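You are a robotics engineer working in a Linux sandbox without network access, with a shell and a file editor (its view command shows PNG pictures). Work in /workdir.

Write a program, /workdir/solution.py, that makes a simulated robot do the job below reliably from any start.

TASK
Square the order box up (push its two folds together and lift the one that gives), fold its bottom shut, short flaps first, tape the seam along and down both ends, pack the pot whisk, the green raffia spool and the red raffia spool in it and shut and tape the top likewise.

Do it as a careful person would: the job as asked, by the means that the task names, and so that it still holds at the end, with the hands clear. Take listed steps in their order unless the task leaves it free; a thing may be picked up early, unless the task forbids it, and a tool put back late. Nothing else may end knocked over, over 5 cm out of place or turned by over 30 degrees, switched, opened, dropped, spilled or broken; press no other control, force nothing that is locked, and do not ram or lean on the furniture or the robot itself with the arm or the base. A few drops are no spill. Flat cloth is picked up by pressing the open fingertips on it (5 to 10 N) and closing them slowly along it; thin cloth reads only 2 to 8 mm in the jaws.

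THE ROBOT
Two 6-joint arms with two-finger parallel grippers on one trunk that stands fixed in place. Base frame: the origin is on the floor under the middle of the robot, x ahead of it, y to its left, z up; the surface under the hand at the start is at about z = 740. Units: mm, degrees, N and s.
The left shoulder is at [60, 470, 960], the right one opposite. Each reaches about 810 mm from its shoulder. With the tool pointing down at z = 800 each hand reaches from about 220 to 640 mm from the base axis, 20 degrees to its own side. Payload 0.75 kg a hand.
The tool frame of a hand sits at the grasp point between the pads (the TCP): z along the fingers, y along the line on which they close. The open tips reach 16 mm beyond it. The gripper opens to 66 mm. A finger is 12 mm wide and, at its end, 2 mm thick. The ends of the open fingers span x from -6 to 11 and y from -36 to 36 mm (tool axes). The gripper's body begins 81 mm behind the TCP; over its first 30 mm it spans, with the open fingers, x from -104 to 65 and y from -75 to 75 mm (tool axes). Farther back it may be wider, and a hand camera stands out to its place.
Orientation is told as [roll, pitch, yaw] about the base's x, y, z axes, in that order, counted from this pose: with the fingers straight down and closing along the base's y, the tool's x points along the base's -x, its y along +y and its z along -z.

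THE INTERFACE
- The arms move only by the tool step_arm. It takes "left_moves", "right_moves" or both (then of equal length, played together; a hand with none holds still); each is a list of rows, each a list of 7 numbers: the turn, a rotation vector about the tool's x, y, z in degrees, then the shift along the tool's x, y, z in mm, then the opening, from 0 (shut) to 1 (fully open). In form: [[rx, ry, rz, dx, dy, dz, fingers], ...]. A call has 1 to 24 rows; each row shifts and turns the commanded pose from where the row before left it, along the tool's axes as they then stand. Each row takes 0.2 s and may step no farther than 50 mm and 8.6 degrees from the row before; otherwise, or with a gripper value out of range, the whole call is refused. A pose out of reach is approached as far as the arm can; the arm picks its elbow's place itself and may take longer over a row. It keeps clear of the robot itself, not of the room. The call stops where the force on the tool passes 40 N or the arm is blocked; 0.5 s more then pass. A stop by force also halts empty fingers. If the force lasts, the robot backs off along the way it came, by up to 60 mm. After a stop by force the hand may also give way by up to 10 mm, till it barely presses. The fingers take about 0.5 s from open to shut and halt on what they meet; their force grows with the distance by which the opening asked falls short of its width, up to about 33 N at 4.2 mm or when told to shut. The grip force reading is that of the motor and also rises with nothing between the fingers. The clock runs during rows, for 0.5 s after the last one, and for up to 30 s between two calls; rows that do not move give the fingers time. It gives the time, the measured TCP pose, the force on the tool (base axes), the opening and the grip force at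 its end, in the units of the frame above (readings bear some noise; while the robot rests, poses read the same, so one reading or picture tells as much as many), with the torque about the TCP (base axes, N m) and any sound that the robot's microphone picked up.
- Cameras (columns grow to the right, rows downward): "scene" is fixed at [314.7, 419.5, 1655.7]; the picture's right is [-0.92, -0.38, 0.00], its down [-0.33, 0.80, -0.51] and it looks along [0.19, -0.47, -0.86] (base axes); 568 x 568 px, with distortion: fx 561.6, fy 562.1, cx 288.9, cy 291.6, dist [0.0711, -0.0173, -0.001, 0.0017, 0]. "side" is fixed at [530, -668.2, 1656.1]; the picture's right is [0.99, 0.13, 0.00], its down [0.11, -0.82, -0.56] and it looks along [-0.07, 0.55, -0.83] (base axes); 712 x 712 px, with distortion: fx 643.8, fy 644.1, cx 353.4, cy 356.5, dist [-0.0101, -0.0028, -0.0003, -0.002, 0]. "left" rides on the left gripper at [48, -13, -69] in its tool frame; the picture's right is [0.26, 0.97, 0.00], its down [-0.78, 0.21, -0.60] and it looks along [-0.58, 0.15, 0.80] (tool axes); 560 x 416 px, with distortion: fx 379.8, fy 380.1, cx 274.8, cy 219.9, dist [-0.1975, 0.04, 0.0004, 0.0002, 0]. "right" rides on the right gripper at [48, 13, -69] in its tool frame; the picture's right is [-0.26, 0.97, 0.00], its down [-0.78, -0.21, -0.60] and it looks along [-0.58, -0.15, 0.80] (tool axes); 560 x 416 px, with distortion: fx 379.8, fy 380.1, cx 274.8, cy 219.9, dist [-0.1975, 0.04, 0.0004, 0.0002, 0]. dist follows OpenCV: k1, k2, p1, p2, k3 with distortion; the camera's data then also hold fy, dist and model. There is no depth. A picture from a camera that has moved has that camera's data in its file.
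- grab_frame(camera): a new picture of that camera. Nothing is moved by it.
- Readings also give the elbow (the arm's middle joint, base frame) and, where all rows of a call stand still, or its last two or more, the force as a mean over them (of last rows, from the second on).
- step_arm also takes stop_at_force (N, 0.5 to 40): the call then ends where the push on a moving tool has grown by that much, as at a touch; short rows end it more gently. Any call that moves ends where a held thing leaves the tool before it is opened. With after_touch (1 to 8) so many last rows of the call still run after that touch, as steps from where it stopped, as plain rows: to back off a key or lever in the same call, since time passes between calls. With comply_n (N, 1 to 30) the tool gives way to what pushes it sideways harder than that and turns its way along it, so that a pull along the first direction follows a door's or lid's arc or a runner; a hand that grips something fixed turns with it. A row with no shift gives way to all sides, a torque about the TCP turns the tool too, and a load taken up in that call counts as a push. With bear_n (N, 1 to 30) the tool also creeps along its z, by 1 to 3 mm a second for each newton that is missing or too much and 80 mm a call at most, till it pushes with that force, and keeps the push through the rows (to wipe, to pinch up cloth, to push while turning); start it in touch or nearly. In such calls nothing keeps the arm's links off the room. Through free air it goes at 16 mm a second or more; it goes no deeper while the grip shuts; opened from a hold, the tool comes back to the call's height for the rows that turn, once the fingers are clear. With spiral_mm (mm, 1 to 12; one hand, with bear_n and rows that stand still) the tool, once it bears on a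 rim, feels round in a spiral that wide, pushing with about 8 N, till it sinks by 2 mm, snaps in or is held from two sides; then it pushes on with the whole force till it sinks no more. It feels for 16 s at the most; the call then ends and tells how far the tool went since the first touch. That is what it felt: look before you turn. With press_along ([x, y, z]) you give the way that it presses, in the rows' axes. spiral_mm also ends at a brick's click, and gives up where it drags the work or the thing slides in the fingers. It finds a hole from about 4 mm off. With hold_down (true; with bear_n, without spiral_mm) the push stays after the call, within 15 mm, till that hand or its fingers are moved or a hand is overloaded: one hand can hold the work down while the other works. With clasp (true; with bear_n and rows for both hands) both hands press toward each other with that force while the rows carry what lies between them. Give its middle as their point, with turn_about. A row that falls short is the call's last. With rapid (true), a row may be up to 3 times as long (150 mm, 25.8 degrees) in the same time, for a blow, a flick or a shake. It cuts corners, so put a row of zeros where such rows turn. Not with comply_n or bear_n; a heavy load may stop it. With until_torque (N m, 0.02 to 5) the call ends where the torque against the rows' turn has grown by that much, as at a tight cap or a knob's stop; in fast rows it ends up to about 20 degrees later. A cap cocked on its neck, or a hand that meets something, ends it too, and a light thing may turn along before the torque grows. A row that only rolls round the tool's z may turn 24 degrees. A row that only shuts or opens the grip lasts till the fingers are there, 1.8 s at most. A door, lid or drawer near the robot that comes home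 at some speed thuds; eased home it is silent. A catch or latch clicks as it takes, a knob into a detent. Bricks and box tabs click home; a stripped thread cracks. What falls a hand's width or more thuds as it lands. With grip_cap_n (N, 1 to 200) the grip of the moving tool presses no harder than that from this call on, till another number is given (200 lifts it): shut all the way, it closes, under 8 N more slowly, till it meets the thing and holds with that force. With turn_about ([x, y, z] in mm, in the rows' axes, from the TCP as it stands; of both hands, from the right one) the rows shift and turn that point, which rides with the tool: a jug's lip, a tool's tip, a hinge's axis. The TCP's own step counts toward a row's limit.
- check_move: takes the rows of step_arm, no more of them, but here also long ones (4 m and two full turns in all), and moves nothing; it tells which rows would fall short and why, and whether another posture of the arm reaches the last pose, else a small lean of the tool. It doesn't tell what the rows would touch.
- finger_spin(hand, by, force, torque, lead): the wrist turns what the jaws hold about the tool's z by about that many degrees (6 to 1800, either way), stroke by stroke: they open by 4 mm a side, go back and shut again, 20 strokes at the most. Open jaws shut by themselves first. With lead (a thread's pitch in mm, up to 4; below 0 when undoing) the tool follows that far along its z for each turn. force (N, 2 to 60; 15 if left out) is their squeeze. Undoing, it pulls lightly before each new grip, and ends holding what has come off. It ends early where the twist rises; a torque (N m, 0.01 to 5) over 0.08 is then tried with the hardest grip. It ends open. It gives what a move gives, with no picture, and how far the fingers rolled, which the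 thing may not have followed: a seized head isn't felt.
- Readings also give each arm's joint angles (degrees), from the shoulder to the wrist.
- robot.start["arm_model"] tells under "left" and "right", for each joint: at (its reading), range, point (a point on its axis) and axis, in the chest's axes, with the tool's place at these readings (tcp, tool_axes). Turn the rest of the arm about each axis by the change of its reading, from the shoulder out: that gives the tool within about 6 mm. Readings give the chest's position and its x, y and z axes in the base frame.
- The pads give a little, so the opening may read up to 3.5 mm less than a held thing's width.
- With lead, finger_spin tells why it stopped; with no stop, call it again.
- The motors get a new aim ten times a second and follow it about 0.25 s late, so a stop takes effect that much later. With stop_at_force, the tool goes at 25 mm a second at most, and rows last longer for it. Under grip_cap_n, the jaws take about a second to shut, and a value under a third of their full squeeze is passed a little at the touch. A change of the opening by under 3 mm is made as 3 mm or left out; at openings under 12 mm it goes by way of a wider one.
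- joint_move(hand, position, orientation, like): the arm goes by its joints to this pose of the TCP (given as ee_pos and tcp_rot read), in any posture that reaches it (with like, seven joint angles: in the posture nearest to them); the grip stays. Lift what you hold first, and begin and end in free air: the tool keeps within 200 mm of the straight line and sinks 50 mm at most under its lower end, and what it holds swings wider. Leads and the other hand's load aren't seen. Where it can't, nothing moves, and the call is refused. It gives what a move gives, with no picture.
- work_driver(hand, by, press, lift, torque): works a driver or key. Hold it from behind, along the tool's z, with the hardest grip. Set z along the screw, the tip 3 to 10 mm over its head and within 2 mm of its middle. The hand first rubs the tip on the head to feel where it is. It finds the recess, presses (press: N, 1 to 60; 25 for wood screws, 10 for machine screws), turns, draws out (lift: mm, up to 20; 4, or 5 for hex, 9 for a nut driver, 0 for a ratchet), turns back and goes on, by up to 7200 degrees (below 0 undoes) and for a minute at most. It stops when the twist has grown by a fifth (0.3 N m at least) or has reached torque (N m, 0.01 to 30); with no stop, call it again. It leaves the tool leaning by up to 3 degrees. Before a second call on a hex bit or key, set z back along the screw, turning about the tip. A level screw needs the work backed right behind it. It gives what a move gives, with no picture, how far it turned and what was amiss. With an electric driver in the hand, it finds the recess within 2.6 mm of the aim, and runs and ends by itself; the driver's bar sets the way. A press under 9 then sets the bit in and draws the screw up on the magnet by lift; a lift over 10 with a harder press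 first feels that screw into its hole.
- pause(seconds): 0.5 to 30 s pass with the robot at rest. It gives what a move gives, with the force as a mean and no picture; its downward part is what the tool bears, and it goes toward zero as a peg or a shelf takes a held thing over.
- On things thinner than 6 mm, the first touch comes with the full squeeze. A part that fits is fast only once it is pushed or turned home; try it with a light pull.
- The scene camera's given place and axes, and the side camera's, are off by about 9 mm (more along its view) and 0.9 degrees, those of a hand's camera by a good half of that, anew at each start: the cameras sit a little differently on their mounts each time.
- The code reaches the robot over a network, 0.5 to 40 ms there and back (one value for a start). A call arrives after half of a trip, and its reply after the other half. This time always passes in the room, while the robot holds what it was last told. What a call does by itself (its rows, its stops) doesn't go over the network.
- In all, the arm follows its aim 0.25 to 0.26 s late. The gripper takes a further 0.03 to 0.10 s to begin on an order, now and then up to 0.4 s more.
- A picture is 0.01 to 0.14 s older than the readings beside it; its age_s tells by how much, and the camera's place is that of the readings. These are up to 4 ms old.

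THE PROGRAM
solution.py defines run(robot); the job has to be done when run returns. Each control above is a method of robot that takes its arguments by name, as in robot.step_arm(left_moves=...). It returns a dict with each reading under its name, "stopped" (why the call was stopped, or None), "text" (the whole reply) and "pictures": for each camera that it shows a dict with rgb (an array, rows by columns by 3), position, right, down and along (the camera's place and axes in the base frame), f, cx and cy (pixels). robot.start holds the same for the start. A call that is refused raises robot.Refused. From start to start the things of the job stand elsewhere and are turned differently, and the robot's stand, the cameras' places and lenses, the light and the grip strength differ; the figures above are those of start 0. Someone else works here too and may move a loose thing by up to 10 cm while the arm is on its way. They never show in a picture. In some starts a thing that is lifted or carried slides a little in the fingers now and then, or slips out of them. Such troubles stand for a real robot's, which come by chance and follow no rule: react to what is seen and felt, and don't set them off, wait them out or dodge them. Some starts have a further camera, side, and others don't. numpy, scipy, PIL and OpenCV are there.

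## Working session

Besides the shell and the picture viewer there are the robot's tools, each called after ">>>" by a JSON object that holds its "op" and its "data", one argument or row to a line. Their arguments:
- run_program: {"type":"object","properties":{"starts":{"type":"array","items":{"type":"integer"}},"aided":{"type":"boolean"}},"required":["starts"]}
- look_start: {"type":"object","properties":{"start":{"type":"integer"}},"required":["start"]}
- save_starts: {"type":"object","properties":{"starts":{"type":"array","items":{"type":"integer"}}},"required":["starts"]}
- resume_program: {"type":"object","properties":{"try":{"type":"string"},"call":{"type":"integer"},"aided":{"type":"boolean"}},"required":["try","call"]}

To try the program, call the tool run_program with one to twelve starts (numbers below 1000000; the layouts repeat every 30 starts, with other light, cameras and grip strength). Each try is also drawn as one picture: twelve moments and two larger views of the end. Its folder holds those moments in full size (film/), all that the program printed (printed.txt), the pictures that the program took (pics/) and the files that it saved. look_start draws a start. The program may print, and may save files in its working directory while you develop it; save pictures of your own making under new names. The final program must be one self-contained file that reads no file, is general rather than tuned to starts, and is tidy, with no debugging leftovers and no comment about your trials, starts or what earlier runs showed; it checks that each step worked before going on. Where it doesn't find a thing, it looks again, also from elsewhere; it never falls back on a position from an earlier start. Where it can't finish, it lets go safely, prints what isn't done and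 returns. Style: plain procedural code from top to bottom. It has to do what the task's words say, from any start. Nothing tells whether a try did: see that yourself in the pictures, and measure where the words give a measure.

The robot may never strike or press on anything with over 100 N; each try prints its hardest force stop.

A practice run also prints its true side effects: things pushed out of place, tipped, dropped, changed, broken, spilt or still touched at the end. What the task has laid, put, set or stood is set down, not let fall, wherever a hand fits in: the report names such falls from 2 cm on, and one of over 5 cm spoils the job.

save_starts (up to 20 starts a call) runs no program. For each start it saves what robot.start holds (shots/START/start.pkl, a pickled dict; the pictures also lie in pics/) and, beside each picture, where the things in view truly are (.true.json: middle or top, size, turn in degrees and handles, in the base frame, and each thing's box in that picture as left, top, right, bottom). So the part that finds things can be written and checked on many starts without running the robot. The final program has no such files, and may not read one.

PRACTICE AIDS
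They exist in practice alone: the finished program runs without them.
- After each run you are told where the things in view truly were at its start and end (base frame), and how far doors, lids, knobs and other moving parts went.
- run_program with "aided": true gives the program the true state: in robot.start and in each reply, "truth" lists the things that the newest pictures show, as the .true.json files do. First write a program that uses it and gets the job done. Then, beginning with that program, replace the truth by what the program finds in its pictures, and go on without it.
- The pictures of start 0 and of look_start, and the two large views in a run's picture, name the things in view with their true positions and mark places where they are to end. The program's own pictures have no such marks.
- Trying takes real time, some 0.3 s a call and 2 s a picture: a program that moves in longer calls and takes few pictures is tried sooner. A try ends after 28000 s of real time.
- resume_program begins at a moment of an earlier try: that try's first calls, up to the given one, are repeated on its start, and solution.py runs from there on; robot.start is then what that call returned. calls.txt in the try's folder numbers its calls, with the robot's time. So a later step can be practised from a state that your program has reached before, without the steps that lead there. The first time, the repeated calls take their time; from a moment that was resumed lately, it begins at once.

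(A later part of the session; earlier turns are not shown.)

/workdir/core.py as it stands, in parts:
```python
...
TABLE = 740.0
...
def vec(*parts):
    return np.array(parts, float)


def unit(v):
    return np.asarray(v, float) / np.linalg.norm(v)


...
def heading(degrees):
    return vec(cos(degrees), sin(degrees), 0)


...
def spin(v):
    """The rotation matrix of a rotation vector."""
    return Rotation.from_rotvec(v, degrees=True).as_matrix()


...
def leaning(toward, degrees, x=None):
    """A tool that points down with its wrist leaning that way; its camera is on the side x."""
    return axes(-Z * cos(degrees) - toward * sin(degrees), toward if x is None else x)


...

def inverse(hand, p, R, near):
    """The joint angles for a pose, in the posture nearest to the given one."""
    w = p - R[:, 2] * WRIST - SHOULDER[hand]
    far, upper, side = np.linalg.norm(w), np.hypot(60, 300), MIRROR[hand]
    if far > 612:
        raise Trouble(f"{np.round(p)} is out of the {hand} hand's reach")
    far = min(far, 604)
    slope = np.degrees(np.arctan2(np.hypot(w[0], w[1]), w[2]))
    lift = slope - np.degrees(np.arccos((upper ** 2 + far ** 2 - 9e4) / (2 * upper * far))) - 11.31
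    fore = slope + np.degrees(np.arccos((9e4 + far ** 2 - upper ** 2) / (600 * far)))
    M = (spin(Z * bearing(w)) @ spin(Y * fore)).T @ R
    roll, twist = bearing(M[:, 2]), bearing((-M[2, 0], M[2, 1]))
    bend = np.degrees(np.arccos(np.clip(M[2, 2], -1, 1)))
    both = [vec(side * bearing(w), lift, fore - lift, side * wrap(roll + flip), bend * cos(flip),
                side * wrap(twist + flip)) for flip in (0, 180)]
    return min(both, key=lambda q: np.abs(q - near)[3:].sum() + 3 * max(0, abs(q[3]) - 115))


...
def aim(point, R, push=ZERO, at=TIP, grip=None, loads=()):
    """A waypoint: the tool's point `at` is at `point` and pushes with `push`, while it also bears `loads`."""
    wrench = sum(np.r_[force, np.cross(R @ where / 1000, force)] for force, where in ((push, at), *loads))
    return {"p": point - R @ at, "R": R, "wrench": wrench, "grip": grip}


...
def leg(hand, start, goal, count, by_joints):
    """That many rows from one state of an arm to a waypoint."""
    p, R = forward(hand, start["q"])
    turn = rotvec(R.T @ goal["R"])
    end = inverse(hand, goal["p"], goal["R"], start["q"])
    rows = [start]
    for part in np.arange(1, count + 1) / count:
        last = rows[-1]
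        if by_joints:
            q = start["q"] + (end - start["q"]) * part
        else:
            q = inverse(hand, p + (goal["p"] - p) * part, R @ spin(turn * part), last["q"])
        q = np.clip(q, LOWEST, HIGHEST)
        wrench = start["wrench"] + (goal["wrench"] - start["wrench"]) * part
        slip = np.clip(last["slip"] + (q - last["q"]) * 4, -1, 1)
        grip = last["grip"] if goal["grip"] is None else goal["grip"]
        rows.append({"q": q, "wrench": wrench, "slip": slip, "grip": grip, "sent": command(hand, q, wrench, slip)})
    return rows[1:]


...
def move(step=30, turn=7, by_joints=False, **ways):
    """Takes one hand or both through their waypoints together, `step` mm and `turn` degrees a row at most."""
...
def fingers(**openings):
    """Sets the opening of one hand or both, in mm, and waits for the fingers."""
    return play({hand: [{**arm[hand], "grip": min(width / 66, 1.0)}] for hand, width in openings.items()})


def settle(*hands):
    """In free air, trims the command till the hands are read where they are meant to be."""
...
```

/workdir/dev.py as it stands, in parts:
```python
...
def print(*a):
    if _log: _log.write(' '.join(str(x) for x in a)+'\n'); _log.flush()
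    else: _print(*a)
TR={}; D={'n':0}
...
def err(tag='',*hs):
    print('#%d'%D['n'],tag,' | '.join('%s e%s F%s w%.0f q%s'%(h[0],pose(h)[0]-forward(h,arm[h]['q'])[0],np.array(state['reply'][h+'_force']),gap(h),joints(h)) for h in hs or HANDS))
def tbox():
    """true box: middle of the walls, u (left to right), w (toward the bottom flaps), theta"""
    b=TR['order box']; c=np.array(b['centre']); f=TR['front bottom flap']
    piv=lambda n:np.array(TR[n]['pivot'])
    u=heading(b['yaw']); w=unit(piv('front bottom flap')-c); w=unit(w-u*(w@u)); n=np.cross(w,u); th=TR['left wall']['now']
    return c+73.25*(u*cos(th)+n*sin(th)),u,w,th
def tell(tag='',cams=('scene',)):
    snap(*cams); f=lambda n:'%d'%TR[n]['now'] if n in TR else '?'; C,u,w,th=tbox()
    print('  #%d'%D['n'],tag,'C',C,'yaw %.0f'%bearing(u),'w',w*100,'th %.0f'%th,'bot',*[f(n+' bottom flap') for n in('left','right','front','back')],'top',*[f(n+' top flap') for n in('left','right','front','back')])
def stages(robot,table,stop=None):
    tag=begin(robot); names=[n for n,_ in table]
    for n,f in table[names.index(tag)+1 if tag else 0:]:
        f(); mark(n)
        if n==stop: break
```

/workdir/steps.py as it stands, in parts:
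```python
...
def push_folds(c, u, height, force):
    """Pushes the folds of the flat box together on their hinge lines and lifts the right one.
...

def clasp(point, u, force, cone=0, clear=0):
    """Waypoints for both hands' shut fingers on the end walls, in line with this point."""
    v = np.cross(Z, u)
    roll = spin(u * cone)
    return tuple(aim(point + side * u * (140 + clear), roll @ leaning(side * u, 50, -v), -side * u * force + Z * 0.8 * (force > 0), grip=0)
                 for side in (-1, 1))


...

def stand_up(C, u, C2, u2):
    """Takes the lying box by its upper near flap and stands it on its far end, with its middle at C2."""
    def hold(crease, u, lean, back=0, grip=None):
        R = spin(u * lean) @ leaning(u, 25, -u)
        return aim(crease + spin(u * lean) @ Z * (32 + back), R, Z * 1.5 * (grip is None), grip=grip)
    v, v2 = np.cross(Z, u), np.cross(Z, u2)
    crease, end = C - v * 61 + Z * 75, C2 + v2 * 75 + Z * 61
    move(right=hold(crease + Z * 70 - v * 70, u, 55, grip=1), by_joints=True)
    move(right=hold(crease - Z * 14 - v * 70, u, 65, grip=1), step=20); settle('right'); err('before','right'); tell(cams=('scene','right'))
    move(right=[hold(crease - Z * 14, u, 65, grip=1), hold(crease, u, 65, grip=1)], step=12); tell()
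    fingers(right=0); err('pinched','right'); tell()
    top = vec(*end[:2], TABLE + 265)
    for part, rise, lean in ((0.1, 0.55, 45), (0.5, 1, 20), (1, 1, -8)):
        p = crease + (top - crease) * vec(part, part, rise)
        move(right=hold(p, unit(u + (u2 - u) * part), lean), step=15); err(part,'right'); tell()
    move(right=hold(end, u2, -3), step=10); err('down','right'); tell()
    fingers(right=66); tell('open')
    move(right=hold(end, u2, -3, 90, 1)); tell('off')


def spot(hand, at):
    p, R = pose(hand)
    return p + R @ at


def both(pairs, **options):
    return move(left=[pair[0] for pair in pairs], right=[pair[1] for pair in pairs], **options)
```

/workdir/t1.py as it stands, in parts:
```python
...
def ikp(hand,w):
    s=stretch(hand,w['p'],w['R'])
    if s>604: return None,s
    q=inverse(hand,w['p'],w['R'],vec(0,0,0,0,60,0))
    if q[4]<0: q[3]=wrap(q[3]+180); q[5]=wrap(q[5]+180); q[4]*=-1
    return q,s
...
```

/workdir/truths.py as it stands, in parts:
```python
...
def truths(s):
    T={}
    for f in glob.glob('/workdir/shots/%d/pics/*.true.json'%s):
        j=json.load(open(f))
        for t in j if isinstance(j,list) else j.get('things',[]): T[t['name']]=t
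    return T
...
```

View /workdir/start0/pics/000_side.png

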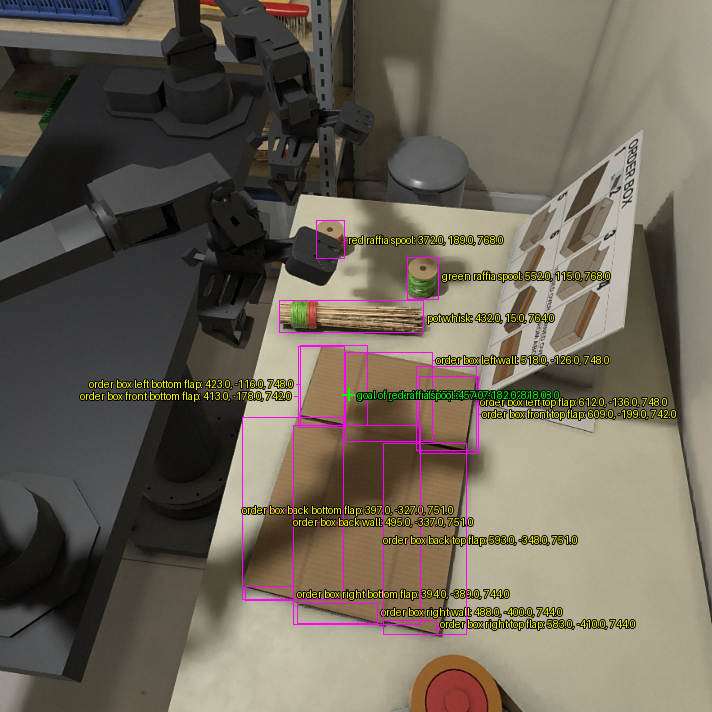

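```bash
cd /workdir; ls runs | tail -30; cat lib0.py | head -60; cat truths.py; cat t1.py t2.py; python3 -c "
from truths import *
import json
for s in (7,):
    t=truths(s)
    for k,v in (t.items() if isinstance(t,dict) else enumerate(t)): print(k,v)
"
```

```text
014_start27
015_start27
016_start27
017_start27
018_start27
019_start27
020_start27
021_start10
022_start1
022_start8
023_start10
024_start10
025_start10
026_start10
027_start10
028_start10
029_start10
030_start10
031_start10
032_start7
033_start7
034_start7
035_start7
036_start7
037_start7
038_start7
039_start7
040_start7
041_start7
042_start7
import numpy as np, cv2, pickle, os, time
from scipy.spatial.transform import Rotation as Rot
from scipy.optimize import least_squares
np.set_printoptions(precision=1, suppress=True, linewidth=200)
HANDS=('left','right')
DOWN=np.diag([-1.,1,-1])
EX,EY,EZ=np.eye(3)
SH={'left':np.array([60.,470,960]),'right':np.array([60.,-470,960])}
def vec(*a): return np.array(a,float)
def unit(v): v=np.asarray(v,float); return v/np.linalg.norm(v)
def turn(axis,deg): return Rot.from_rotvec(unit(axis)*deg,degrees=True).as_matrix()
def rot(rpy): return Rot.from_euler('xyz',rpy,degrees=True).as_matrix()@DOWN
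def rpy(R): return Rot.from_matrix(R@DOWN).as_euler('xyz',degrees=True)
def rotvec(R): return Rot.from_matrix(R).as_rotvec(degrees=True)
def aimx(z,x):
    z=unit(z); x=unit(np.asarray(x,float)-z*(np.asarray(x,float)@z)); return np.c_[x,np.cross(z,x),z]
def aimy(z,y):
    z=unit(z); y=unit(np.asarray(y,float)-z*(np.asarray(y,float)@z)); return np.c_[np.cross(y,z),y,z]
def fk(h,q):
    s=1 if h=='right' else -1
    R=turn(EZ,s*q[0])@turn(EY,q[1]); e=SH[h]+R@vec(60,0,300)
    R=R@turn(EY,q[3]); w=e+R@vec(0,0,300)
    R=R@turn(EZ,s*q[4])@turn(EY,q[5])@turn(EZ,s*q[6])
    return w+R[:,2]*199.7,R,e,w
def ik(h,p,R,near=None):
    s=1 if h=='right' else -1
    w=p-R[:,2]*199.7-SH[h]; q1=np.degrees(np.arctan2(w[1],w[0])); r=np.hypot(w[0],w[1]); d=np.hypot(r,w[2]); a=np.hypot(60,300)
    if d>a+300-0.5: return None
    el=np.degrees(np.arctan2(r,w[2])); ua=el-np.degrees(np.arccos((a*a+d*d-9e4)/(2*a*d))); fa=el+np.degrees(np.arccos((9e4+d*d-a*a)/(600*d)))
    q2=ua-11.31; q4=fa-q2
    M=(turn(EZ,q1)@turn(EY,fa)).T@R
    b=np.degrees(np.arccos(np.clip(M[2,2],-1,1))); a5=np.degrees(np.arctan2(M[1,2],M[0,2])); a7=np.degrees(np.arctan2(M[2,1],-M[2,0]))
    wr=lambda x:(x+180)%360-180
    c=[vec(s*q1,q2,0,q4,s*a5,b,s*a7),vec(s*q1,q2,0,q4,s*wr(a5+180),-b,s*wr(a7+180))]
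    if near is None: return c
    return min(c,key=lambda q:np.abs(q-near)[4:].sum())
def project(cam,P):
    P=np.asarray(P,float); d=P-cam['position']; z=d@cam['along']; x=d@cam['right']/z; y=d@cam['down']/z
    k1,k2,p1,p2,k3=cam['dist']; r=x*x+y*y; g=1+r*(k1+r*(k2+r*k3))
    return np.stack([cam['f']*(x*g+2*p1*x*y+p2*(r+2*x*x))+cam['cx'],cam['fy']*(y*g+p1*(r+2*y*y)+2*p2*x*y)+cam['cy']],-1)
def rays(cam,uv):
    K=np.array([[cam['f'],0,cam['cx']],[0,cam['fy'],cam['cy']],[0,0,1]])
    n=cv2.undistortPointsIter(np.asarray(uv,float).reshape(-1,1,2),K,np.asarray(cam['dist'],float),None,None,(3,30,1e-6)).reshape(-1,2)
    return n[:,:1]*cam['right']+n[:,1:]*cam['down']+cam['along']
def onplane(cam,uv,z):
    d=rays(cam,uv); return cam['position']+d*((z-cam['position'][2])/d[:,2])[:,None]
def loadcam(f):
    import json
    c={k:(np.array(v) if isinstance(v,list) else v) for k,v in json.load(open(f[:-4]+'.json')).items()}
    c['rgb']=cv2.imread(f)[...,::-1].copy(); return c
def warp(cam,o,u,v,nu,nv):
    a,b=np.meshgrid(np.arange(nu),np.arange(nv)); m=project(cam,o+a[...,None]*u+b[...,None]*v).astype(np.float32)
    return cv2.remap(cam['rgb'],m[...,0],m[...,1],cv2.INTER_CUBIC)
def jac(h,q):
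    p,R,_,_=fk(h,q); J=[]
    for i in(0,1,3,4,5,6):
        d=np.array(q,float); d[i]+=0.01; p2,R2,_,_=fk(h,d); J.append(np.r_[(p2-p)/1000,np.radians(rotvec(R2@R.T))]/np.radians(0.01))
    return np.array(J).T
from lib0 import *
import json,glob
def truths(s):
    T={}
    for f in glob.glob('/workdir/shots/%d/pics/*.true.json'%s):
        j=json.load(open(f))
        for t in j if isinstance(j,list) else j.get('things',[]): T[t['name']]=t
    return T
def corners(t,T):
    n=t['name']
    if 'centre' not in t: return None
    c=np.array(t['centre'])
    if 'spool' in n:
        a=np.linspace(0,6.283,24); return np.array([c+vec(26*np.cos(x),26*np.sin(x),z) for x in a for z in(-28,28)])
    if 'flap' in n:
        ax=unit(t['axis']); e=unit(c-np.array(t['pivot'])); w=73 if('left' in n or 'right' in n) else 135.5
        w-=4*(w<100)
        return np.array([c+ax*w*i+e*34.5*j+np.cross(ax,e)*1.75*k for i in(-1,1) for j in(-1,1) for k in(-1,1)])
def truecam(cam,things,R0=None):
    T={t['name']:t for t in things}; H,Wd=cam['rgb'].shape[:2]; data=[]
    for t in things:
        P=corners(t,T)
        if P is None or 'box' not in t: continue
        b=np.array(t['box'],float)
        if b[0]>2 and b[1]>2 and b[2]<Wd-2 and b[3]<H-2: data.append((P,b))
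    def mk(x):
        R=Rot.from_rotvec(x[:3],degrees=True).as_matrix(); c=dict(cam); c['position']=cam['position']+x[3:]
        for k in('right','down','along'): c[k]=R@cam[k]
        return c
    def res(x):
        c=mk(x); return np.concatenate([np.r_[project(c,P).min(0),project(c,P).max(0)]-b for P,b in data]+[x[3:]/30,x[:3]/10])
    if len(data)<2: return None
    s=least_squares(res,np.zeros(6),loss='soft_l1'); return s.x,np.abs(s.fun[:-6]).mean(),len(data),mk(s.x)
from core import *
np.set_printoptions(precision=0,suppress=True,linewidth=200)
def q_of(hand,w):
    try: return inverse(hand,w['p'],w['R'],vec(0,0,0,0,300,0)*1.0)
    except Trouble: return None
def ikp(hand,w):
    s=stretch(hand,w['p'],w['R'])
    if s>604: return None,s
    q=inverse(hand,w['p'],w['R'],vec(0,0,0,0,60,0))
    if q[4]<0: q[3]=wrap(q[3]+180); q[5]=wrap(q[5]+180); q[4]*=-1
    return q,s
if __name__=='__main__':
  for d,xs in ((25,-1),(0,-1),(-15,-1),(0,1),(25,1)):
    print('diag',d,xs)
    def hold(crease,u,lean): return aim(crease+spin(u*lean)@Z*32,spin(u*lean)@leaning(u,d,u*xs))
    for C,yaw in ((vec(416,-124,815),-86),(vec(370,-20,815),-110),(vec(380,-250,815),-65),(vec(500,-200,815),-110)):
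        u=heading(yaw); v=np.cross(Z,u); cr=C-v*61+Z*75; u2=heading(-55); e=vec(412,-182,875)+np.cross(Z,u2)*75+Z*61; out=[]
        for p,uu,l in ((cr-v*70,u,60),(cr,u,60),(cr+Z*70,u,40),(vec(*cr[:2],995),u,15),(e+Z*35,u2,-5)):
            q,s=ikp('right',hold(p,uu,l)); out.append('%s'%(q[[0,2,3,4,5]] if q is not None else int(s)))
        print('  ',*out)
from t1 import *
ROLLER=vec(142,-52,0); PINCH=vec(-57,-17,0)
def gun(P,u,al,rel=55):
    Rg=spin(Z*bearing(u))@spin(Y*al)@spin(X*90)
    tR=np.diag([1.,-1,-1])@spin(Y*rel)
    return {'p':P+Rg@(PINCH-ROLLER),'R':Rg@tR}
print(gun(vec(0,0,0),X,90)['R'].round(2)*100)
for C,psi in (((419,-190),125),((408,-178),127),((382,-148),132),((400,-131),132),((420,-130),128),((420,-130),120),((420,-130),138),((430,-150),125)):
    u=heading(psi+180); v=np.cross(Z,u); print(C,psi)
    for top in (938,865):
        c=vec(*C,top); out=[]
        for s,z,al in ((152,-62,148),(152,0,148),(141,11,110),(0,11,95),(-141,11,85),(-152,0,42),(-152,-62,40),(-230,20,50)):
            q,st=ikp('right',gun(c+u*s+Z*z,u,al)); out.append('%s%d'%(q[[3,4,5]] if q is not None else '--',st))
        print('  ',top,*out)
    c=vec(*C,936); print('   left short',[int(stretch('left',c-u*s+Z*z-leaning(-u,l)@TIP,leaning(-u,l))) for s,z,l in ((160,58,25),(105,-35,10))],'pack',[int(stretch('left',vec(*C,790)-u*s,leaning(-u,l))) for s,l in ((0,15),(35,15),(0,25))])
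order box {'name': 'order box', 'centre': [418.0, -122.0, 742.0], 'size': [275.0, 121.0, 4.0], 'yaw': -85.0, 'tilt': 0, 'foot_top_z': [740.0, 743.0], 'box': [-25, -20, 146, 132]}
pot whisk {'name': 'pot whisk', 'centre': [418.0, 147.0, 764.0], 'size': [48.0, 246.0, 48.0], 'yaw': 85.0, 'tilt': 0, 'foot_top_z': [739.0, 788.0], 'box': [201, 4, 348, 253]}
order box inside {'name': 'order box inside', 'top': [364.0, -126.0, 818.0], 'size': [263.0, 138.0], 'yaw': -85.0}
green raffia spool {'name': 'green raffia spool', 'centre': [327.0, 262.0, 768.0], 'size': [52.0, 52.0, 56.0], 'yaw': 8.0, 'tilt': 0, 'foot_top_z': [740.0, 796.0], 'box': [375, 60, 454, 134]}
red raffia spool {'name': 'red raffia spool', 'centre': [539.0, 269.0, 768.0], 'size': [52.0, 52.0, 56.0], 'yaw': 23.0, 'tilt': 0, 'foot_top_z': [740.0, 796.0], 'box': [304, 240, 356, 306]}
order box front bottom flap {'name': 'order box front bottom flap', 'centre': [320.0, -130.0, 742.0], 'handles': [[286.0, -88.0, 742.0]], 'moves': 'turns', 'axis': [-0.08, 1.0, 0.0], 'pivot': [358.0, -127.0, 742.0], 'now': 0.0, 'shut_open': [90.0, 0.0], 'box': [-19, -22, 144, 43]}
order box left bottom flap {'name': 'order box left bottom flap', 'centre': [318.0, -67.0, 748.0], 'handles': [[291.0, -93.0, 749.0]], 'moves': 'turns', 'axis': [0.08, -1.0, 0.03], 'pivot': [356.0, -64.0, 748.0], 'now': 0.0, 'shut_open': [90.0, 0.0], 'box': [-15, -22, 143, 47]}
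order box left wall {'name': 'order box left wall', 'centre': [413.0, -59.0, 748.0], 'moves': 'turns', 'axis': [-1.0, -0.08, 0.0], 'pivot': [419.0, -134.0, 749.0], 'now': 2.0, 'shut_open': [90.0, 0.0], 'box': [-27, -15, 145, 139]}
order box back bottom flap {'name': 'order box back bottom flap', 'centre': [332.0, -279.0, 751.0], 'handles': [[306.0, -326.0, 751.0]], 'moves': 'turns', 'axis': [0.08, -1.0, 0.0], 'pivot': [370.0, -276.0, 751.0], 'now': 0.0, 'shut_open': [90.0, 0.0]}
order box back wall {'name': 'order box back wall', 'centre': [430.0, -271.0, 751.0], 'moves': 'turns', 'axis': [-1.0, -0.08, 0.0], 'pivot': [442.0, -408.0, 749.0], 'now': 178.0, 'shut_open': [90.0, 0.0], 'box': [-35, -4, 13, 127]}
order box left top flap {'name': 'order box left top flap', 'centre': [507.0, -51.0, 748.0], 'handles': [[537.0, -49.0, 748.0]], 'moves': 'turns', 'axis': [-0.08, 1.0, -0.03], 'pivot': [469.0, -54.0, 748.0], 'now': 0.0, 'shut_open': [90.0, 0.0], 'box': [-7, 111, 126, 207]}
order box front top flap {'name': 'order box front top flap', 'centre': [517.0, -113.0, 742.0], 'handles': [[546.0, -111.0, 742.0]], 'moves': 'turns', 'axis': [0.08, -1.0, 0.0], 'pivot': [479.0, -117.0, 742.0], 'now': 0.0, 'shut_open': [90.0, 0.0], 'box': [-10, 113, 127, 208]}
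order box right bottom flap {'name': 'order box right bottom flap', 'centre': [341.0, -341.0, 744.0], 'handles': [[309.0, -320.0, 744.0]], 'moves': 'turns', 'axis': [-0.08, 1.0, -0.03], 'pivot': [379.0, -338.0, 744.0], 'now': -0.0, 'shut_open': [90.0, 0.0]}
order box right wall {'name': 'order box right wall', 'centre': [436.0, -334.0, 744.0], 'moves': 'turns', 'axis': [-1.0, -0.08, 0.0], 'pivot': [429.0, -259.0, 743.0], 'now': 2.0, 'shut_open': [90.0, 0.0]}
order box back top flap {'name': 'order box back top flap', 'centre': [529.0, -263.0, 751.0], 'handles': [[559.0, -260.0, 751.0]], 'moves': 'turns', 'axis': [-0.08, 1.0, 0.0], 'pivot': [491.0, -266.0, 751.0], 'now': 0.0, 'shut_open': [90.0, 0.0], 'box': [-37, 115, -1, 154]}
order box right top flap {'name': 'order box right top flap', 'centre': [530.0, -326.0, 744.0], 'handles': [[560.0, -323.0, 744.0]], 'moves': 'turns', 'axis': [0.08, -1.0, 0.03], 'pivot': [492.0, -329.0, 744.0], 'now': -0.0, 'shut_open': [90.0, 0.0]}
```

```bash
cd /workdir
cat > t3.py <<'E'
from t1 import *
for d in (0,12,25):
    print('diag',d)
    def hold(crease,u,lean): return aim(crease+spin(u*lean)@Z*32,spin(u*lean)@leaning(u,d,u))
    for C,yaw in ((vec(416,-124,815),-86),(vec(400,-20,815),-105),(vec(400,-200,815),-75),(vec(470,-200,815),-105),(vec(470,0,815),-75)):
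        u=heading(yaw); v=np.cross(Z,u); cr=C-v*61+Z*75; u2=heading(-53); e=vec(408,-178,875)+np.cross(Z,u2)*75+Z*61; out=[]
        for p,uu,l in ((cr-v*70,u,60),(cr,u,60),(cr+Z*50,u,45),(vec(*cr[:2],990),u,20),(e+Z*25,u2,8),(e,u2,3),(e+Z*60,u2,3)):
            q,s=ikp('right',hold(p,uu,l)); out.append('%s'%(q[[3,4,5]] if q is not None else '')+'%d'%s)
        print('  ',*out)
E
python3 t3.py
```

```text
diag 0
   [-73.  64.  43.]326 [-80.  57.  40.]340 [-53.  54.   5.]383 [-17.  73. -33.]475 [ -0.  84. -87.]552 [ -0.  88. -87.]562 [ -0. 102. -87.]588
   [-57.  91.  25.]542 [-60.  84.  24.]529 [-45.  85.   9.]545 [-20.  99. -11.]588 [ -0.  84. -87.]552 [ -0.  88. -87.]562 [ -0. 102. -87.]588
   [-86.  56.  51.]188 [-101.   46.   51.]218 [-54.  39.  -6.]283 [-12.  66. -52.]403 [ -0.  84. -87.]552 [ -0.  88. -87.]562 [ -0. 102. -87.]588
   [-66.  71.  41.]371 [-72.  64.  38.]374 [-51.  63.  10.]408 [-18.  77. -23.]486 [ -0.  84. -87.]552 [ -0.  88. -87.]562 [ -0. 102. -87.]588
   [-82.  52.  33.]391 [-83.  46.  26.]427 [-47.  49. -14.]473 [-14.  83. -47.]573 [ -0.  84. -87.]552 [ -0.  88. -87.]562 [ -0. 102. -87.]588
diag 12
   [-87.  54.  53.]282 [-97.  46.  52.]300 [-56.  38.   6.]346 [ -8.  60. -40.]444 [ 12.  84. -94.]551 [ 12.  88. -93.]560 [ 12. 101. -90.]586
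   [-63.  77.  33.]497 [-67.  70.  32.]484 [-49.  68.  15.]501 [-18.  78.  -9.]547 [ 12.  84. -94.]551 [ 12.  88. -93.]560 [ 12. 101. -90.]586
   [-105.   46.   61.]149 [-129.   36.   68.]187 [-45.  22. -21.]258 [  2.  58. -66.]384 [ 12.  84. -94.]551 [ 12.  88. -93.]560 [ 12. 101. -90.]586
   [-77.  61.  50.]326 [-86.  53.  48.]330 [-56.  47.  13.]368 [-12.  62. -28.]451 [ 12.  84. -94.]551 [ 12.  88. -93.]560 [ 12. 101. -90.]586
   [-99.  40.  46.]354 [-102.   33.   41.]393 [-43.  32. -18.]442 [ -3.  69. -53.]545 [ 12.  84. -94.]551 [ 12.  88. -93.]560 [ 12. 101. -90.]586
diag 25
   [-110.   46.   69.]238 [-126.   38.   73.]262 [-63.  19.   9.]311 [  7.  48. -54.]412 [  26.   85. -101.]550 [ 25.  89. -99.]559 [ 26. 100. -93.]583
   [-75.  64.  44.]448 [-80.  57.  44.]436 [-57.  51.  23.]454 [-16.  57.  -8.]500 [  26.   85. -101.]550 [ 25.  89. -99.]559 [ 26. 100. -93.]583
   [-147.   36.   86.]116 [-177.   34.  102.]168 [  39.   10. -111.]240 [ 23.  54. -86.]365 [  26.   85. -101.]550 [ 25.  89. -99.]559 [ 26. 100. -93.]583
   [-96.  52.  63.]279 [-108.   44.   65.]287 [-66.  30.  20.]326 [ -1.  47. -38.]412 [  26.   85. -101.]550 [ 25.  89. -99.]559 [ 26. 100. -93.]583
   [-132.   31.   72.]322 [-141.   23.   75.]367 [-25.  14. -38.]416 [ 12.  57. -64.]518 [  26.   85. -101.]550 [ 25.  89. -99.]559 [ 26. 100. -93.]583
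```

```bash
cd /workdir; python3 t2.py | grep -v '^   865' | cut -c1-200; cat lib2.py | head -5; ls old
```

```text
[[   0. -100.    0.]
 [ -82.   -0.   57.]
 [ -57.   -0.  -82.]]
(419, -190) 125
   938 [ 62.  97. -36.]573 [ 63. 102. -27.]584 [ 36.  81. -32.]540 [ 9. 64. -7.]487 [-19.  71.  25.]516 [-59. 104.  20.]595 [-58.  98.  31.]576 --644
   left short [552, 628] pack [700, 665, 667]
(408, -178) 127
   938 [ 62.  97. -36.]572 [ 63. 102. -27.]584 [ 36.  81. -33.]539 [ 9. 64. -7.]487 [-19.  71.  25.]515 [-59. 104.  20.]594 [-58.  98.  31.]575 --644
   left short [539, 614] pack [684, 650, 652]
(382, -148) 132
   938 [ 62.  97. -36.]572 [ 63. 102. -27.]584 [ 36.  81. -32.]540 [ 9. 64. -7.]487 [-19.  71.  25.]516 [-59. 104.  20.]595 [-58.  98.  31.]576 --645
   left short [512, 580] pack [647, 613, 615]
(400, -131) 132
   938 [ 63.  97. -31.]587 [ 65. 103. -20.]598 [ 35.  82. -29.]555 [ 9. 65. -6.]505 [-18.  72.  23.]533 --610 [-59.  99.  25.]592 --659
   left short [503, 573] pack [640, 606, 608]
(420, -130) 128
   938 [ 63.  94. -32.]579 [ 64.  99. -23.]591 [ 34.  80. -27.]554 [ 6. 65. -2.]513 [-19.  75.  24.]549 --633 --616 --681
   left short [506, 579] pack [648, 614, 616]
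(420, -130) 120
   938 [ 64.  85. -42.]522 [ 64.  89. -34.]535 [ 32.  73. -23.]519 [-0. 64.  9.]507 [-23.  81.  31.]568 --676 --661 --726
   left short [503, 578] pack [648, 613, 615]
(420, -130) 138
   938 --646 --657 [ 36.  95. -26.]599 [ 14.  69. -15.]524 [-13.  69.  14.]527 [-57.  94.  21.]576 [-58.  89.  31.]556 --624
   left short [518, 585] pack [650, 617, 619]
(430, -150) 125
   938 [ 63.  93. -34.]572 [ 64.  98. -25.]584 [ 34.  79. -27.]548 [ 6. 65. -2.]509 [-19.  75.  25.]546 --632 --615 --680
   left short [524, 599] pack [670, 635, 637]
ACTIVE=[0,1,3,4,5,6]
def W(p,R,F=(0,0,0),arm=(0,0,16),g=None,extra=()):
    w=np.zeros(6)
    for f,a in((F,arm),*extra): w+=np.r_[f,np.cross(R@np.asarray(a,float)/1000,f)]
    return (np.asarray(p,float),R,w,g)
e1.py
lib0.py
lib1.py
lib2.py
s_flaps.py
s_long.py
s_short.py
```

```bash
cd /workdir; python3 - <<'E'
import re
s=open('core.py').read()
s=s.replace('''def inverse(hand, p, R, near):
    """The joint angles for a pose, in the posture nearest to the given one."""''','''def inverse(hand, p, R, near=None):
    """The joint angles for a pose, in the posture nearest to the given one or else with the wrist bent down."""''')
s=s.replace('''    return min(both, key=lambda q: np.abs(q - near)[3:].sum() + 3 * max(0, abs(q[3]) - 115))''','''    if near is None:
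        return both[int(abs(both[0][3]) > 140)]
    return min(both, key=lambda q: np.abs(q - near)[3:].sum())''')
s=s.replace('''end = inverse(hand, goal["p"], goal["R"], start["q"])''','''end = inverse(hand, goal["p"], goal["R"])''')
open('core.py','w').write(s)
s=open('steps.py').read()
a=s.index('def clasp('); b=s.index('def spot(')
s=s[:a]+'''def stand_up(C, u, C2, u2):
    """Takes the lying box by its upper near flap and stands it on its far end, with its middle at C2."""
    def hold(crease, u, lean, back=0, grip=None):
        R = spin(u * lean) @ leaning(u, 0)
        return aim(crease + spin(u * lean) @ Z * (32 + back), R, Z * 1.5 * (grip is None), grip=grip)
    v, v2 = np.cross(Z, u), np.cross(Z, u2)
    crease, end = C - v * 61 + Z * 75, C2 + v2 * 75 + Z * 61
    move(right=hold(crease + Z * 70 - v * 70, u, 55, grip=1), by_joints=True)
    move(right=hold(crease - Z * 14 - v * 70, u, 65, grip=1), step=20); settle('right'); err('before','right'); tell(cams=('scene','right'))
    move(right=[hold(crease - Z * 14, u, 65, grip=1), hold(crease, u, 65, grip=1)], step=12); tell()
    fingers(right=0); err('pinched','right'); tell()
    for part, high, lean in ((0.1, 205, 45), (0.45, 250, 22), (1, 225, 8)):
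        p = vec(*(crease + (end - crease) * part)[:2], TABLE + high)
        move(right=hold(p, unit(u + (u2 - u) * part), lean), step=15); err(part,'right'); tell()
    move(right=hold(end, u2, 3), step=10); err('down','right'); tell()
    fingers(right=66); tell('open')
    move(right=hold(end, u2, 3, 60, 1)); tell('off',('scene','side'))


'''+s[b:]
open('steps.py','w').write(s)
E
cat > e1.py <<'E'

def sq():
    b=TR['order box']; c=np.array(b['centre']); c[2]=740; push_folds(c,heading(b['yaw']),8.7,22)
def up():
    C,u,w,th=tbox(); stand_up(C,u,vec(385,-150,740+135),heading(-48.5))
def run(robot):
    stages(robot,[('square',sq),('up',up)])
E
./mk dev.py steps.py e1.py
```

```text
(no output)
```

>>> {"op": "resume_program", "data": {
  "try": "041_start7",
  "call": 24,
  "aided": true
}}

```text
start 7: the program ran to its end; ended at 59 s after 21 calls; force stops 0; side effects: order box back bottom is still touched; picture: runs/043_start7/film.png
truly, at the start (base frame, mm): order box middle [418.0, -122.0, 742.0], turned -85.0 degrees; pot whisk middle [418.0, 147.0, 764.0], turned 85.0 degrees; order box inside top [364.0, -126.0, 818.0], turned -85.0 degrees; green raffia spool middle [327.0, 262.0, 768.0], turned 8.0 degrees; red raffia spool middle [539.0, 269.0, 768.0], turned 23.0 degrees; order box front bottom flap middle [320.0, -130.0, 742.0], turned to 0.0 degrees (shut 90.0, open 0.0); order box left bottom flap middle [318.0, -67.0, 748.0], turned to 0.0 degrees (shut 90.0, open 0.0); order box left wall middle [413.0, -59.0, 748.0], turned to 2.0 degrees (shut 90.0, open 0.0); order box back bottom flap middle [332.0, -279.0, 751.0], turned to 0.0 degrees (shut 90.0, open 0.0); order box back wall middle [430.0, -271.0,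 751.0], turned to 178.0 degrees (shut 90.0, open 0.0); order box left top flap middle [507.0, -51.0, 748.0], turned to 0.0 degrees (shut 90.0, open 0.0); order box front top flap middle [517.0, -113.0, 742.0], turned to 0.0 degrees (shut 90.0, open 0.0); order box right bottom flap middle [341.0, -341.0, 744.0], turned to -0.0 degrees (shut 90.0, open 0.0); order box right wall middle [436.0, -334.0, 744.0], turned to 2.0 degrees (shut 90.0, open 0.0); order box back top flap middle [529.0, -263.0, 751.0], turned to 0.0 degrees (shut 90.0, open 0.0); order box right top flap middle [530.0, -326.0, 744.0], turned to -0.0 degrees (shut 90.0, open 0.0)
truly, at the end (base frame, mm): order box middle [379.0, -157.0, 848.0], turned -70.0 degrees; pot whisk middle [418.0, 147.0, 764.0], turned 85.0 degrees; green raffia spool middle [327.0, 262.0, 768.0], turned 8.0 degrees; red raffia spool middle [539.0, 269.0, 768.0], turned 23.0 degrees; order box back bottom flap middle [439.0, -134.0, 1022.0], turned to -6.0 degrees (shut 90.0, open 0.0); order box back wall middle [493.0, -115.0, 942.0], turned to 89.7 degrees (shut 90.0, open 0.0); order box left wall middle [389.0, -5.0, 895.0], turned to 90.3 degrees (shut 90.0, open 0.0); order box left bottom flap middle [335.0, -24.0, 970.0], turned to -0.0 degrees (shut 90.0, open 0.0); order box left top flap middle [444.0, 14.0, 820.0], turned to 0.2 degrees (shut 90.0, open 0.0); order box front bottom flap middle [322.0, -177.0, 926.0], turned to 0.0 degrees (shut 90.0, open 0.0); order box right bottom flap middle [428.0, -287.0, 970.0], turned to -0.0 degrees (shut 90.0, open 0.0); order box back top flap middle [550.0, -95.0, 863.0], turned to -0.0 degrees (shut 90.0, open 0.0); order box right wall middle [482.0, -267.0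, 895.0], turned to 90.3 degrees (shut 90.0, open 0.0); order box right top flap middle [537.0, -248.0, 819.0], turned to -0.1 degrees (shut 90.0, open 0.0); leaflet middle [778.0, 29.0, 873.0], turned -95.0 degrees
truly, parts that move: order box front bottom flap turns from 90 (shut) to 0 (open) degrees: 0 at the start, 0 to 0 on the way, 0 at the end; order box left bottom flap turns from 90 (shut) to 0 (open) degrees: 0 at the start, 0 to 0 on the way, -0 at the end; order box left wall turns from 90 (shut) to 0 (open) degrees: 2 at the start, 2 to 90.7 on the way, 90.3 at the end; order box back bottom flap turns from 90 (shut) to 0 (open) degrees: 0 at the start, -19.1 to 0 on the way, -6 at the end; order box back wall turns from 90 (shut) to 0 (open) degrees: 178 at the start, 89.3 to 178 on the way, 89.7 at the end; order box left top flap turns from 90 (shut) to 0 (open) degrees: 0 at the start, 0 to 0.2 on the way, 0.2 at the end; order box front top flap turns from 90 (shut) to 0 (open) degrees: 0 at the start, 0 to 8.8 on the way, 1.6 at the end; order box right bottom flap turns from 90 (shut) to 0 (open) degrees: -0 at the start, -0 to -0 on the way, -0 at the end
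```

```bash
cd /workdir; ./L; ./Y 4 330 - scene 2: 400 -140 880 260
```

```text
/workdir/runs/043_start7/
resumed 041_start7/state/41.1.pkl square 0.3
#27 before r e[0 -1 1] F[-0 0 4] w66 q[90 18 127 -78 67 52]
  #29  C [416 -124 815] yaw -86 w [-100 -7 0] th 91 bot 0 0 0 0 top 0 0 0 0
  #31  C [416 -124 815] yaw -86 w [-100 -7 0] th 91 bot 0 0 0 0 top 0 0 0 0
#32 pinched r e[-1 2 -0] F[0 4 -1] w3 q[78 17 124 -86 61 46]
  #33  C [418 -124 821] yaw -86 w [-99 -7 8] th 90 bot 0 0 0 -10 top 0 0 4 0
#34 0.1 r e[1 -1 1] F[2 1 -5] w3 q[68 3 114 -53 51 2]
  #35  C [408 -134 859] yaw -86 w [-92 -6 39] th 84 bot 0 0 0 -11 top 0 0 4 0
#36 0.45 r e[3 -1 4] F[-4 -6 -2] w4 q[52 9 86 -13 66 -54]
  #37  C [409 -145 893] yaw -75 w [-71 -19 68] th 82 bot 0 0 0 -16 top 0 0 6 0
#38 1 r e[10 -7 25] F[-6 -6 14] w6 q[44 26 58 -2 84 -82]
  #39  C [440 -136 888] yaw -73 w [-55 -17 82] th 89 bot 0 0 0 -19 top 0 0 8 0
#40 down r e[13 -5 54] F[-16 -16 24] w7 q[43 30 52 -1 88 -83]
  #41  C [443 -135 887] yaw -73 w [-53 -16 84] th 90 bot 0 0 0 -18 top 0 0 8 0
  #43 open C [433 -136 892] yaw -70 w [-57 -21 79] th 91 bot 0 0 0 -5 top 0 0 1 0
  #45 off C [433 -137 893] yaw -70 w [-57 -21 79] th 90 bot 0 0 0 -6 top 0 0 1 0
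== MARK up call 45 t 58.6
```

View /workdir/v/a.png

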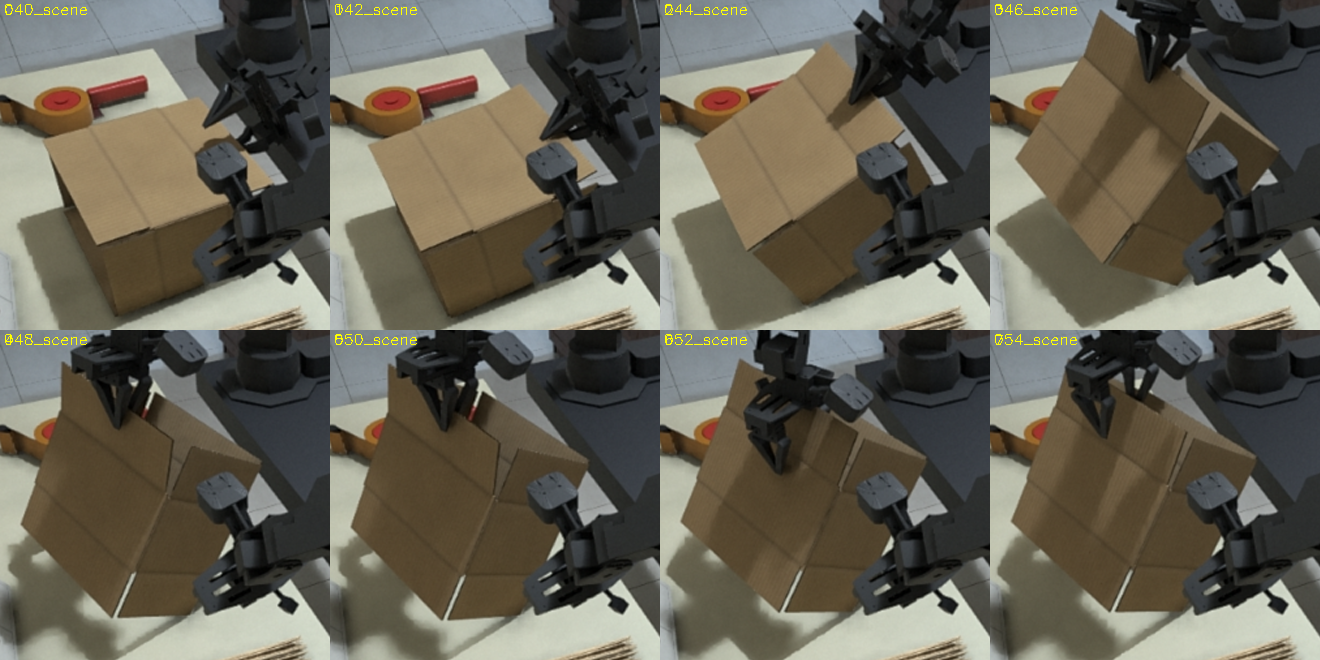

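```bash
cd /workdir; python3 - <<'E'
s=open('steps.py').read()
a=s.index('    for part, high, lean in ((0.1'); b=s.index('    fingers(right=66)')
s=s[:a]+'''    top = vec(375, -175, TABLE + 272)
    mid = unit(u + u2)
    for p,uu,lean in ((crease + (top - crease) * vec(0.3, 0.3, 0.6), u, 45), (top, mid, 22), (top, u2, -6), (end + Z * 22, u2, -4)):
        move(right=hold(p, uu, lean), step=20); err(lean,'right'); tell()
    move(right=hold(end + Z * 2, u2, 0), step=10); err('down','right'); tell()
'''+s[b:]
s=s.replace("move(right=hold(end, u2, 3, 60, 1))","move(right=hold(end, u2, 0, 55, 1))")
open('steps.py','w').write(s)
E
./mk dev.py steps.py e1.py
```

```text
(no output)
```

>>> {"op": "resume_program", "data": {
  "try": "041_start7",
  "call": 24,
  "aided": true
}}

```text
start 7: the program ran to its end; ended at 61 s after 23 calls; force stops 0; side effects: none; picture: runs/044_start7/film.png
truly, at the start (base frame, mm): order box middle [418.0, -122.0, 742.0], turned -85.0 degrees; pot whisk middle [418.0, 147.0, 764.0], turned 85.0 degrees; order box inside top [364.0, -126.0, 818.0], turned -85.0 degrees; green raffia spool middle [327.0, 262.0, 768.0], turned 8.0 degrees; red raffia spool middle [539.0, 269.0, 768.0], turned 23.0 degrees; order box front bottom flap middle [320.0, -130.0, 742.0], turned to 0.0 degrees (shut 90.0, open 0.0); order box left bottom flap middle [318.0, -67.0, 748.0], turned to 0.0 degrees (shut 90.0, open 0.0); order box left wall middle [413.0, -59.0, 748.0], turned to 2.0 degrees (shut 90.0, open 0.0); order box back bottom flap middle [332.0, -279.0, 751.0], turned to 0.0 degrees (shut 90.0, open 0.0); order box back wall middle [430.0, -271.0, 751.0], turned to 178.0 degrees (shut 90.0, open 0.0); order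 box left top flap middle [507.0, -51.0, 748.0], turned to 0.0 degrees (shut 90.0, open 0.0); order box front top flap middle [517.0, -113.0, 742.0], turned to 0.0 degrees (shut 90.0, open 0.0); order box right bottom flap middle [341.0, -341.0, 744.0], turned to -0.0 degrees (shut 90.0, open 0.0); order box right wall middle [436.0, -334.0, 744.0], turned to 2.0 degrees (shut 90.0, open 0.0); order box back top flap middle [529.0, -263.0, 751.0], turned to 0.0 degrees (shut 90.0, open 0.0); order box right top flap middle [530.0, -326.0, 744.0], turned to -0.0 degrees (shut 90.0, open 0.0)
truly, at the end (base frame, mm): order box middle [324.0, -211.0, 876.0], turned -49.0 degrees; pot whisk middle [418.0, 147.0, 764.0], turned 85.0 degrees; order box inside top [382.0, -161.0, 931.0], turned -49.0 degrees; green raffia spool middle [327.0, 262.0, 768.0], turned 8.0 degrees; red raffia spool middle [539.0, 269.0, 768.0], turned 23.0 degrees; order box back bottom flap middle [462.0, -146.0, 975.0], turned to 1.1 degrees (shut 90.0, open 0.0); order box left bottom flap middle [303.0, -72.0, 971.0], turned to 0.0 degrees (shut 90.0, open 0.0); order box back wall middle [463.0, -146.0, 876.0], turned to 105.7 degrees (shut 90.0, open 0.0); order box front bottom flap middle [324.0, -211.0, 975.0], turned to 0.0 degrees (shut 90.0, open 0.0); order box right bottom flap middle [483.0, -285.0, 971.0], turned to -0.0 degrees (shut 90.0, open 0.0); order box left wall middle [303.0, -72.0, 876.0], turned to 74.3 degrees (shut 90.0, open 0.0); order box right wall middle [484.0, -285.0, 876.0], turned to 74.3 degrees (shut 90.0, open 0.0); order box back top flap middle [462.0, -146.0, 778.0], turned to 1.2 degrees (shut 90.0, open 0.0); order box left top flap middle [303.0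, -72.0, 782.0], turned to -0.0 degrees (shut 90.0, open 0.0); order box front top flap middle [324.0, -211.0, 778.0], turned to 1.4 degrees (shut 90.0, open 0.0); order box right top flap middle [483.0, -285.0, 782.0], turned to 0.0 degrees (shut 90.0, open 0.0)
truly, parts that move: order box front bottom flap turns from 90 (shut) to 0 (open) degrees: 0 at the start, 0 to 0 on the way, 0 at the end; order box left bottom flap turns from 90 (shut) to 0 (open) degrees: 0 at the start, 0 to 0 on the way, 0 at the end; order box left wall turns from 90 (shut) to 0 (open) degrees: 2 at the start, 2 to 90.7 on the way, 74.3 at the end; order box back bottom flap turns from 90 (shut) to 0 (open) degrees: 0 at the start, -10.5 to 3.2 on the way, 1.1 at the end; order box back wall turns from 90 (shut) to 0 (open) degrees: 178 at the start, 89.3 to 178 on the way, 105.7 at the end; order box left top flap turns from 90 (shut) to 0 (open) degrees: 0 at the start, 0 to 0 on the way, -0 at the end; order box front top flap turns from 90 (shut) to 0 (open) degrees: 0 at the start, 0 to 4.5 on the way, 1.4 at the end; order box right bottom flap turns from 90 (shut) to 0 (open) degrees: -0 at the start, -0 to -0 on the way, -0 at the end
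```

```bash
cd /workdir; ./L; ./Y 4 330 - scene 4: 400 -140 880 260
```

```text
/workdir/runs/044_start7/
resumed 041_start7/state/41.1.pkl square 0.3
#27 before r e[0 0 0] F[1 -1 4] w66 q[90 18 127 -78 67 52]
  #29  C [416 -124 815] yaw -86 w [-100 -7 0] th 91 bot 0 0 0 0 top 0 0 0 0
  #31  C [416 -124 815] yaw -86 w [-100 -7 0] th 91 bot 0 0 0 0 top 0 0 0 0
#32 pinched r e[-2 1 -1] F[0 3 -1] w3 q[78 17 124 -85 61 46]
  #33  C [418 -124 820] yaw -86 w [-99 -7 8] th 91 bot 0 0 0 -10 top 0 0 4 0
#34 45 r e[-0 -1 -1] F[2 2 -6] w3 q[68 1 113 -51 56 2]
  #35  C [386 -149 872] yaw -89 w [-85 -1 52] th 81 bot 0 0 0 -6 top 0 0 4 0
#36 22 r e[-1 -2 -2] F[-6 -7 -6] w2 q[49 -2 97 -11 67 -61]
  #37  C [346 -211 918] yaw -70 w [-38 -14 91] th 74 bot 0 0 0 0 top 0 0 1 0
#38 -6 r e[-2 -1 -3] F[-8 -7 -6] w2 q[43 20 63 -0 103 -87]
  #39  C [322 -241 945] yaw -51 w [5 4 100] th 74 bot 0 0 0 -3 top 0 0 1 0
#40 -4 r e[-0 -4 3] F[-10 -11 -1] w2 q[44 47 27 0 111 -87]
  #41  C [384 -168 892] yaw -52 w [4 3 100] th 74 bot 0 0 0 -2 top 0 0 1 0
#42 down r e[6 -9 15] F[10 6 14] w2 q[43 37 47 -1 95 -87]
  #43  C [392 -170 889] yaw -51 w [6 5 100] th 74 bot 0 0 0 3 top 0 0 1 1
  #45 open C [390 -180 876] yaw -49 w [0 0 100] th 74 bot 0 0 0 1 top 0 0 1 1
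  #47 off C [390 -180 876] yaw -49 w [0 0 100] th 74 bot 0 0 0 1 top 0 0 1 1
== MARK up call 47 t 60.7
```

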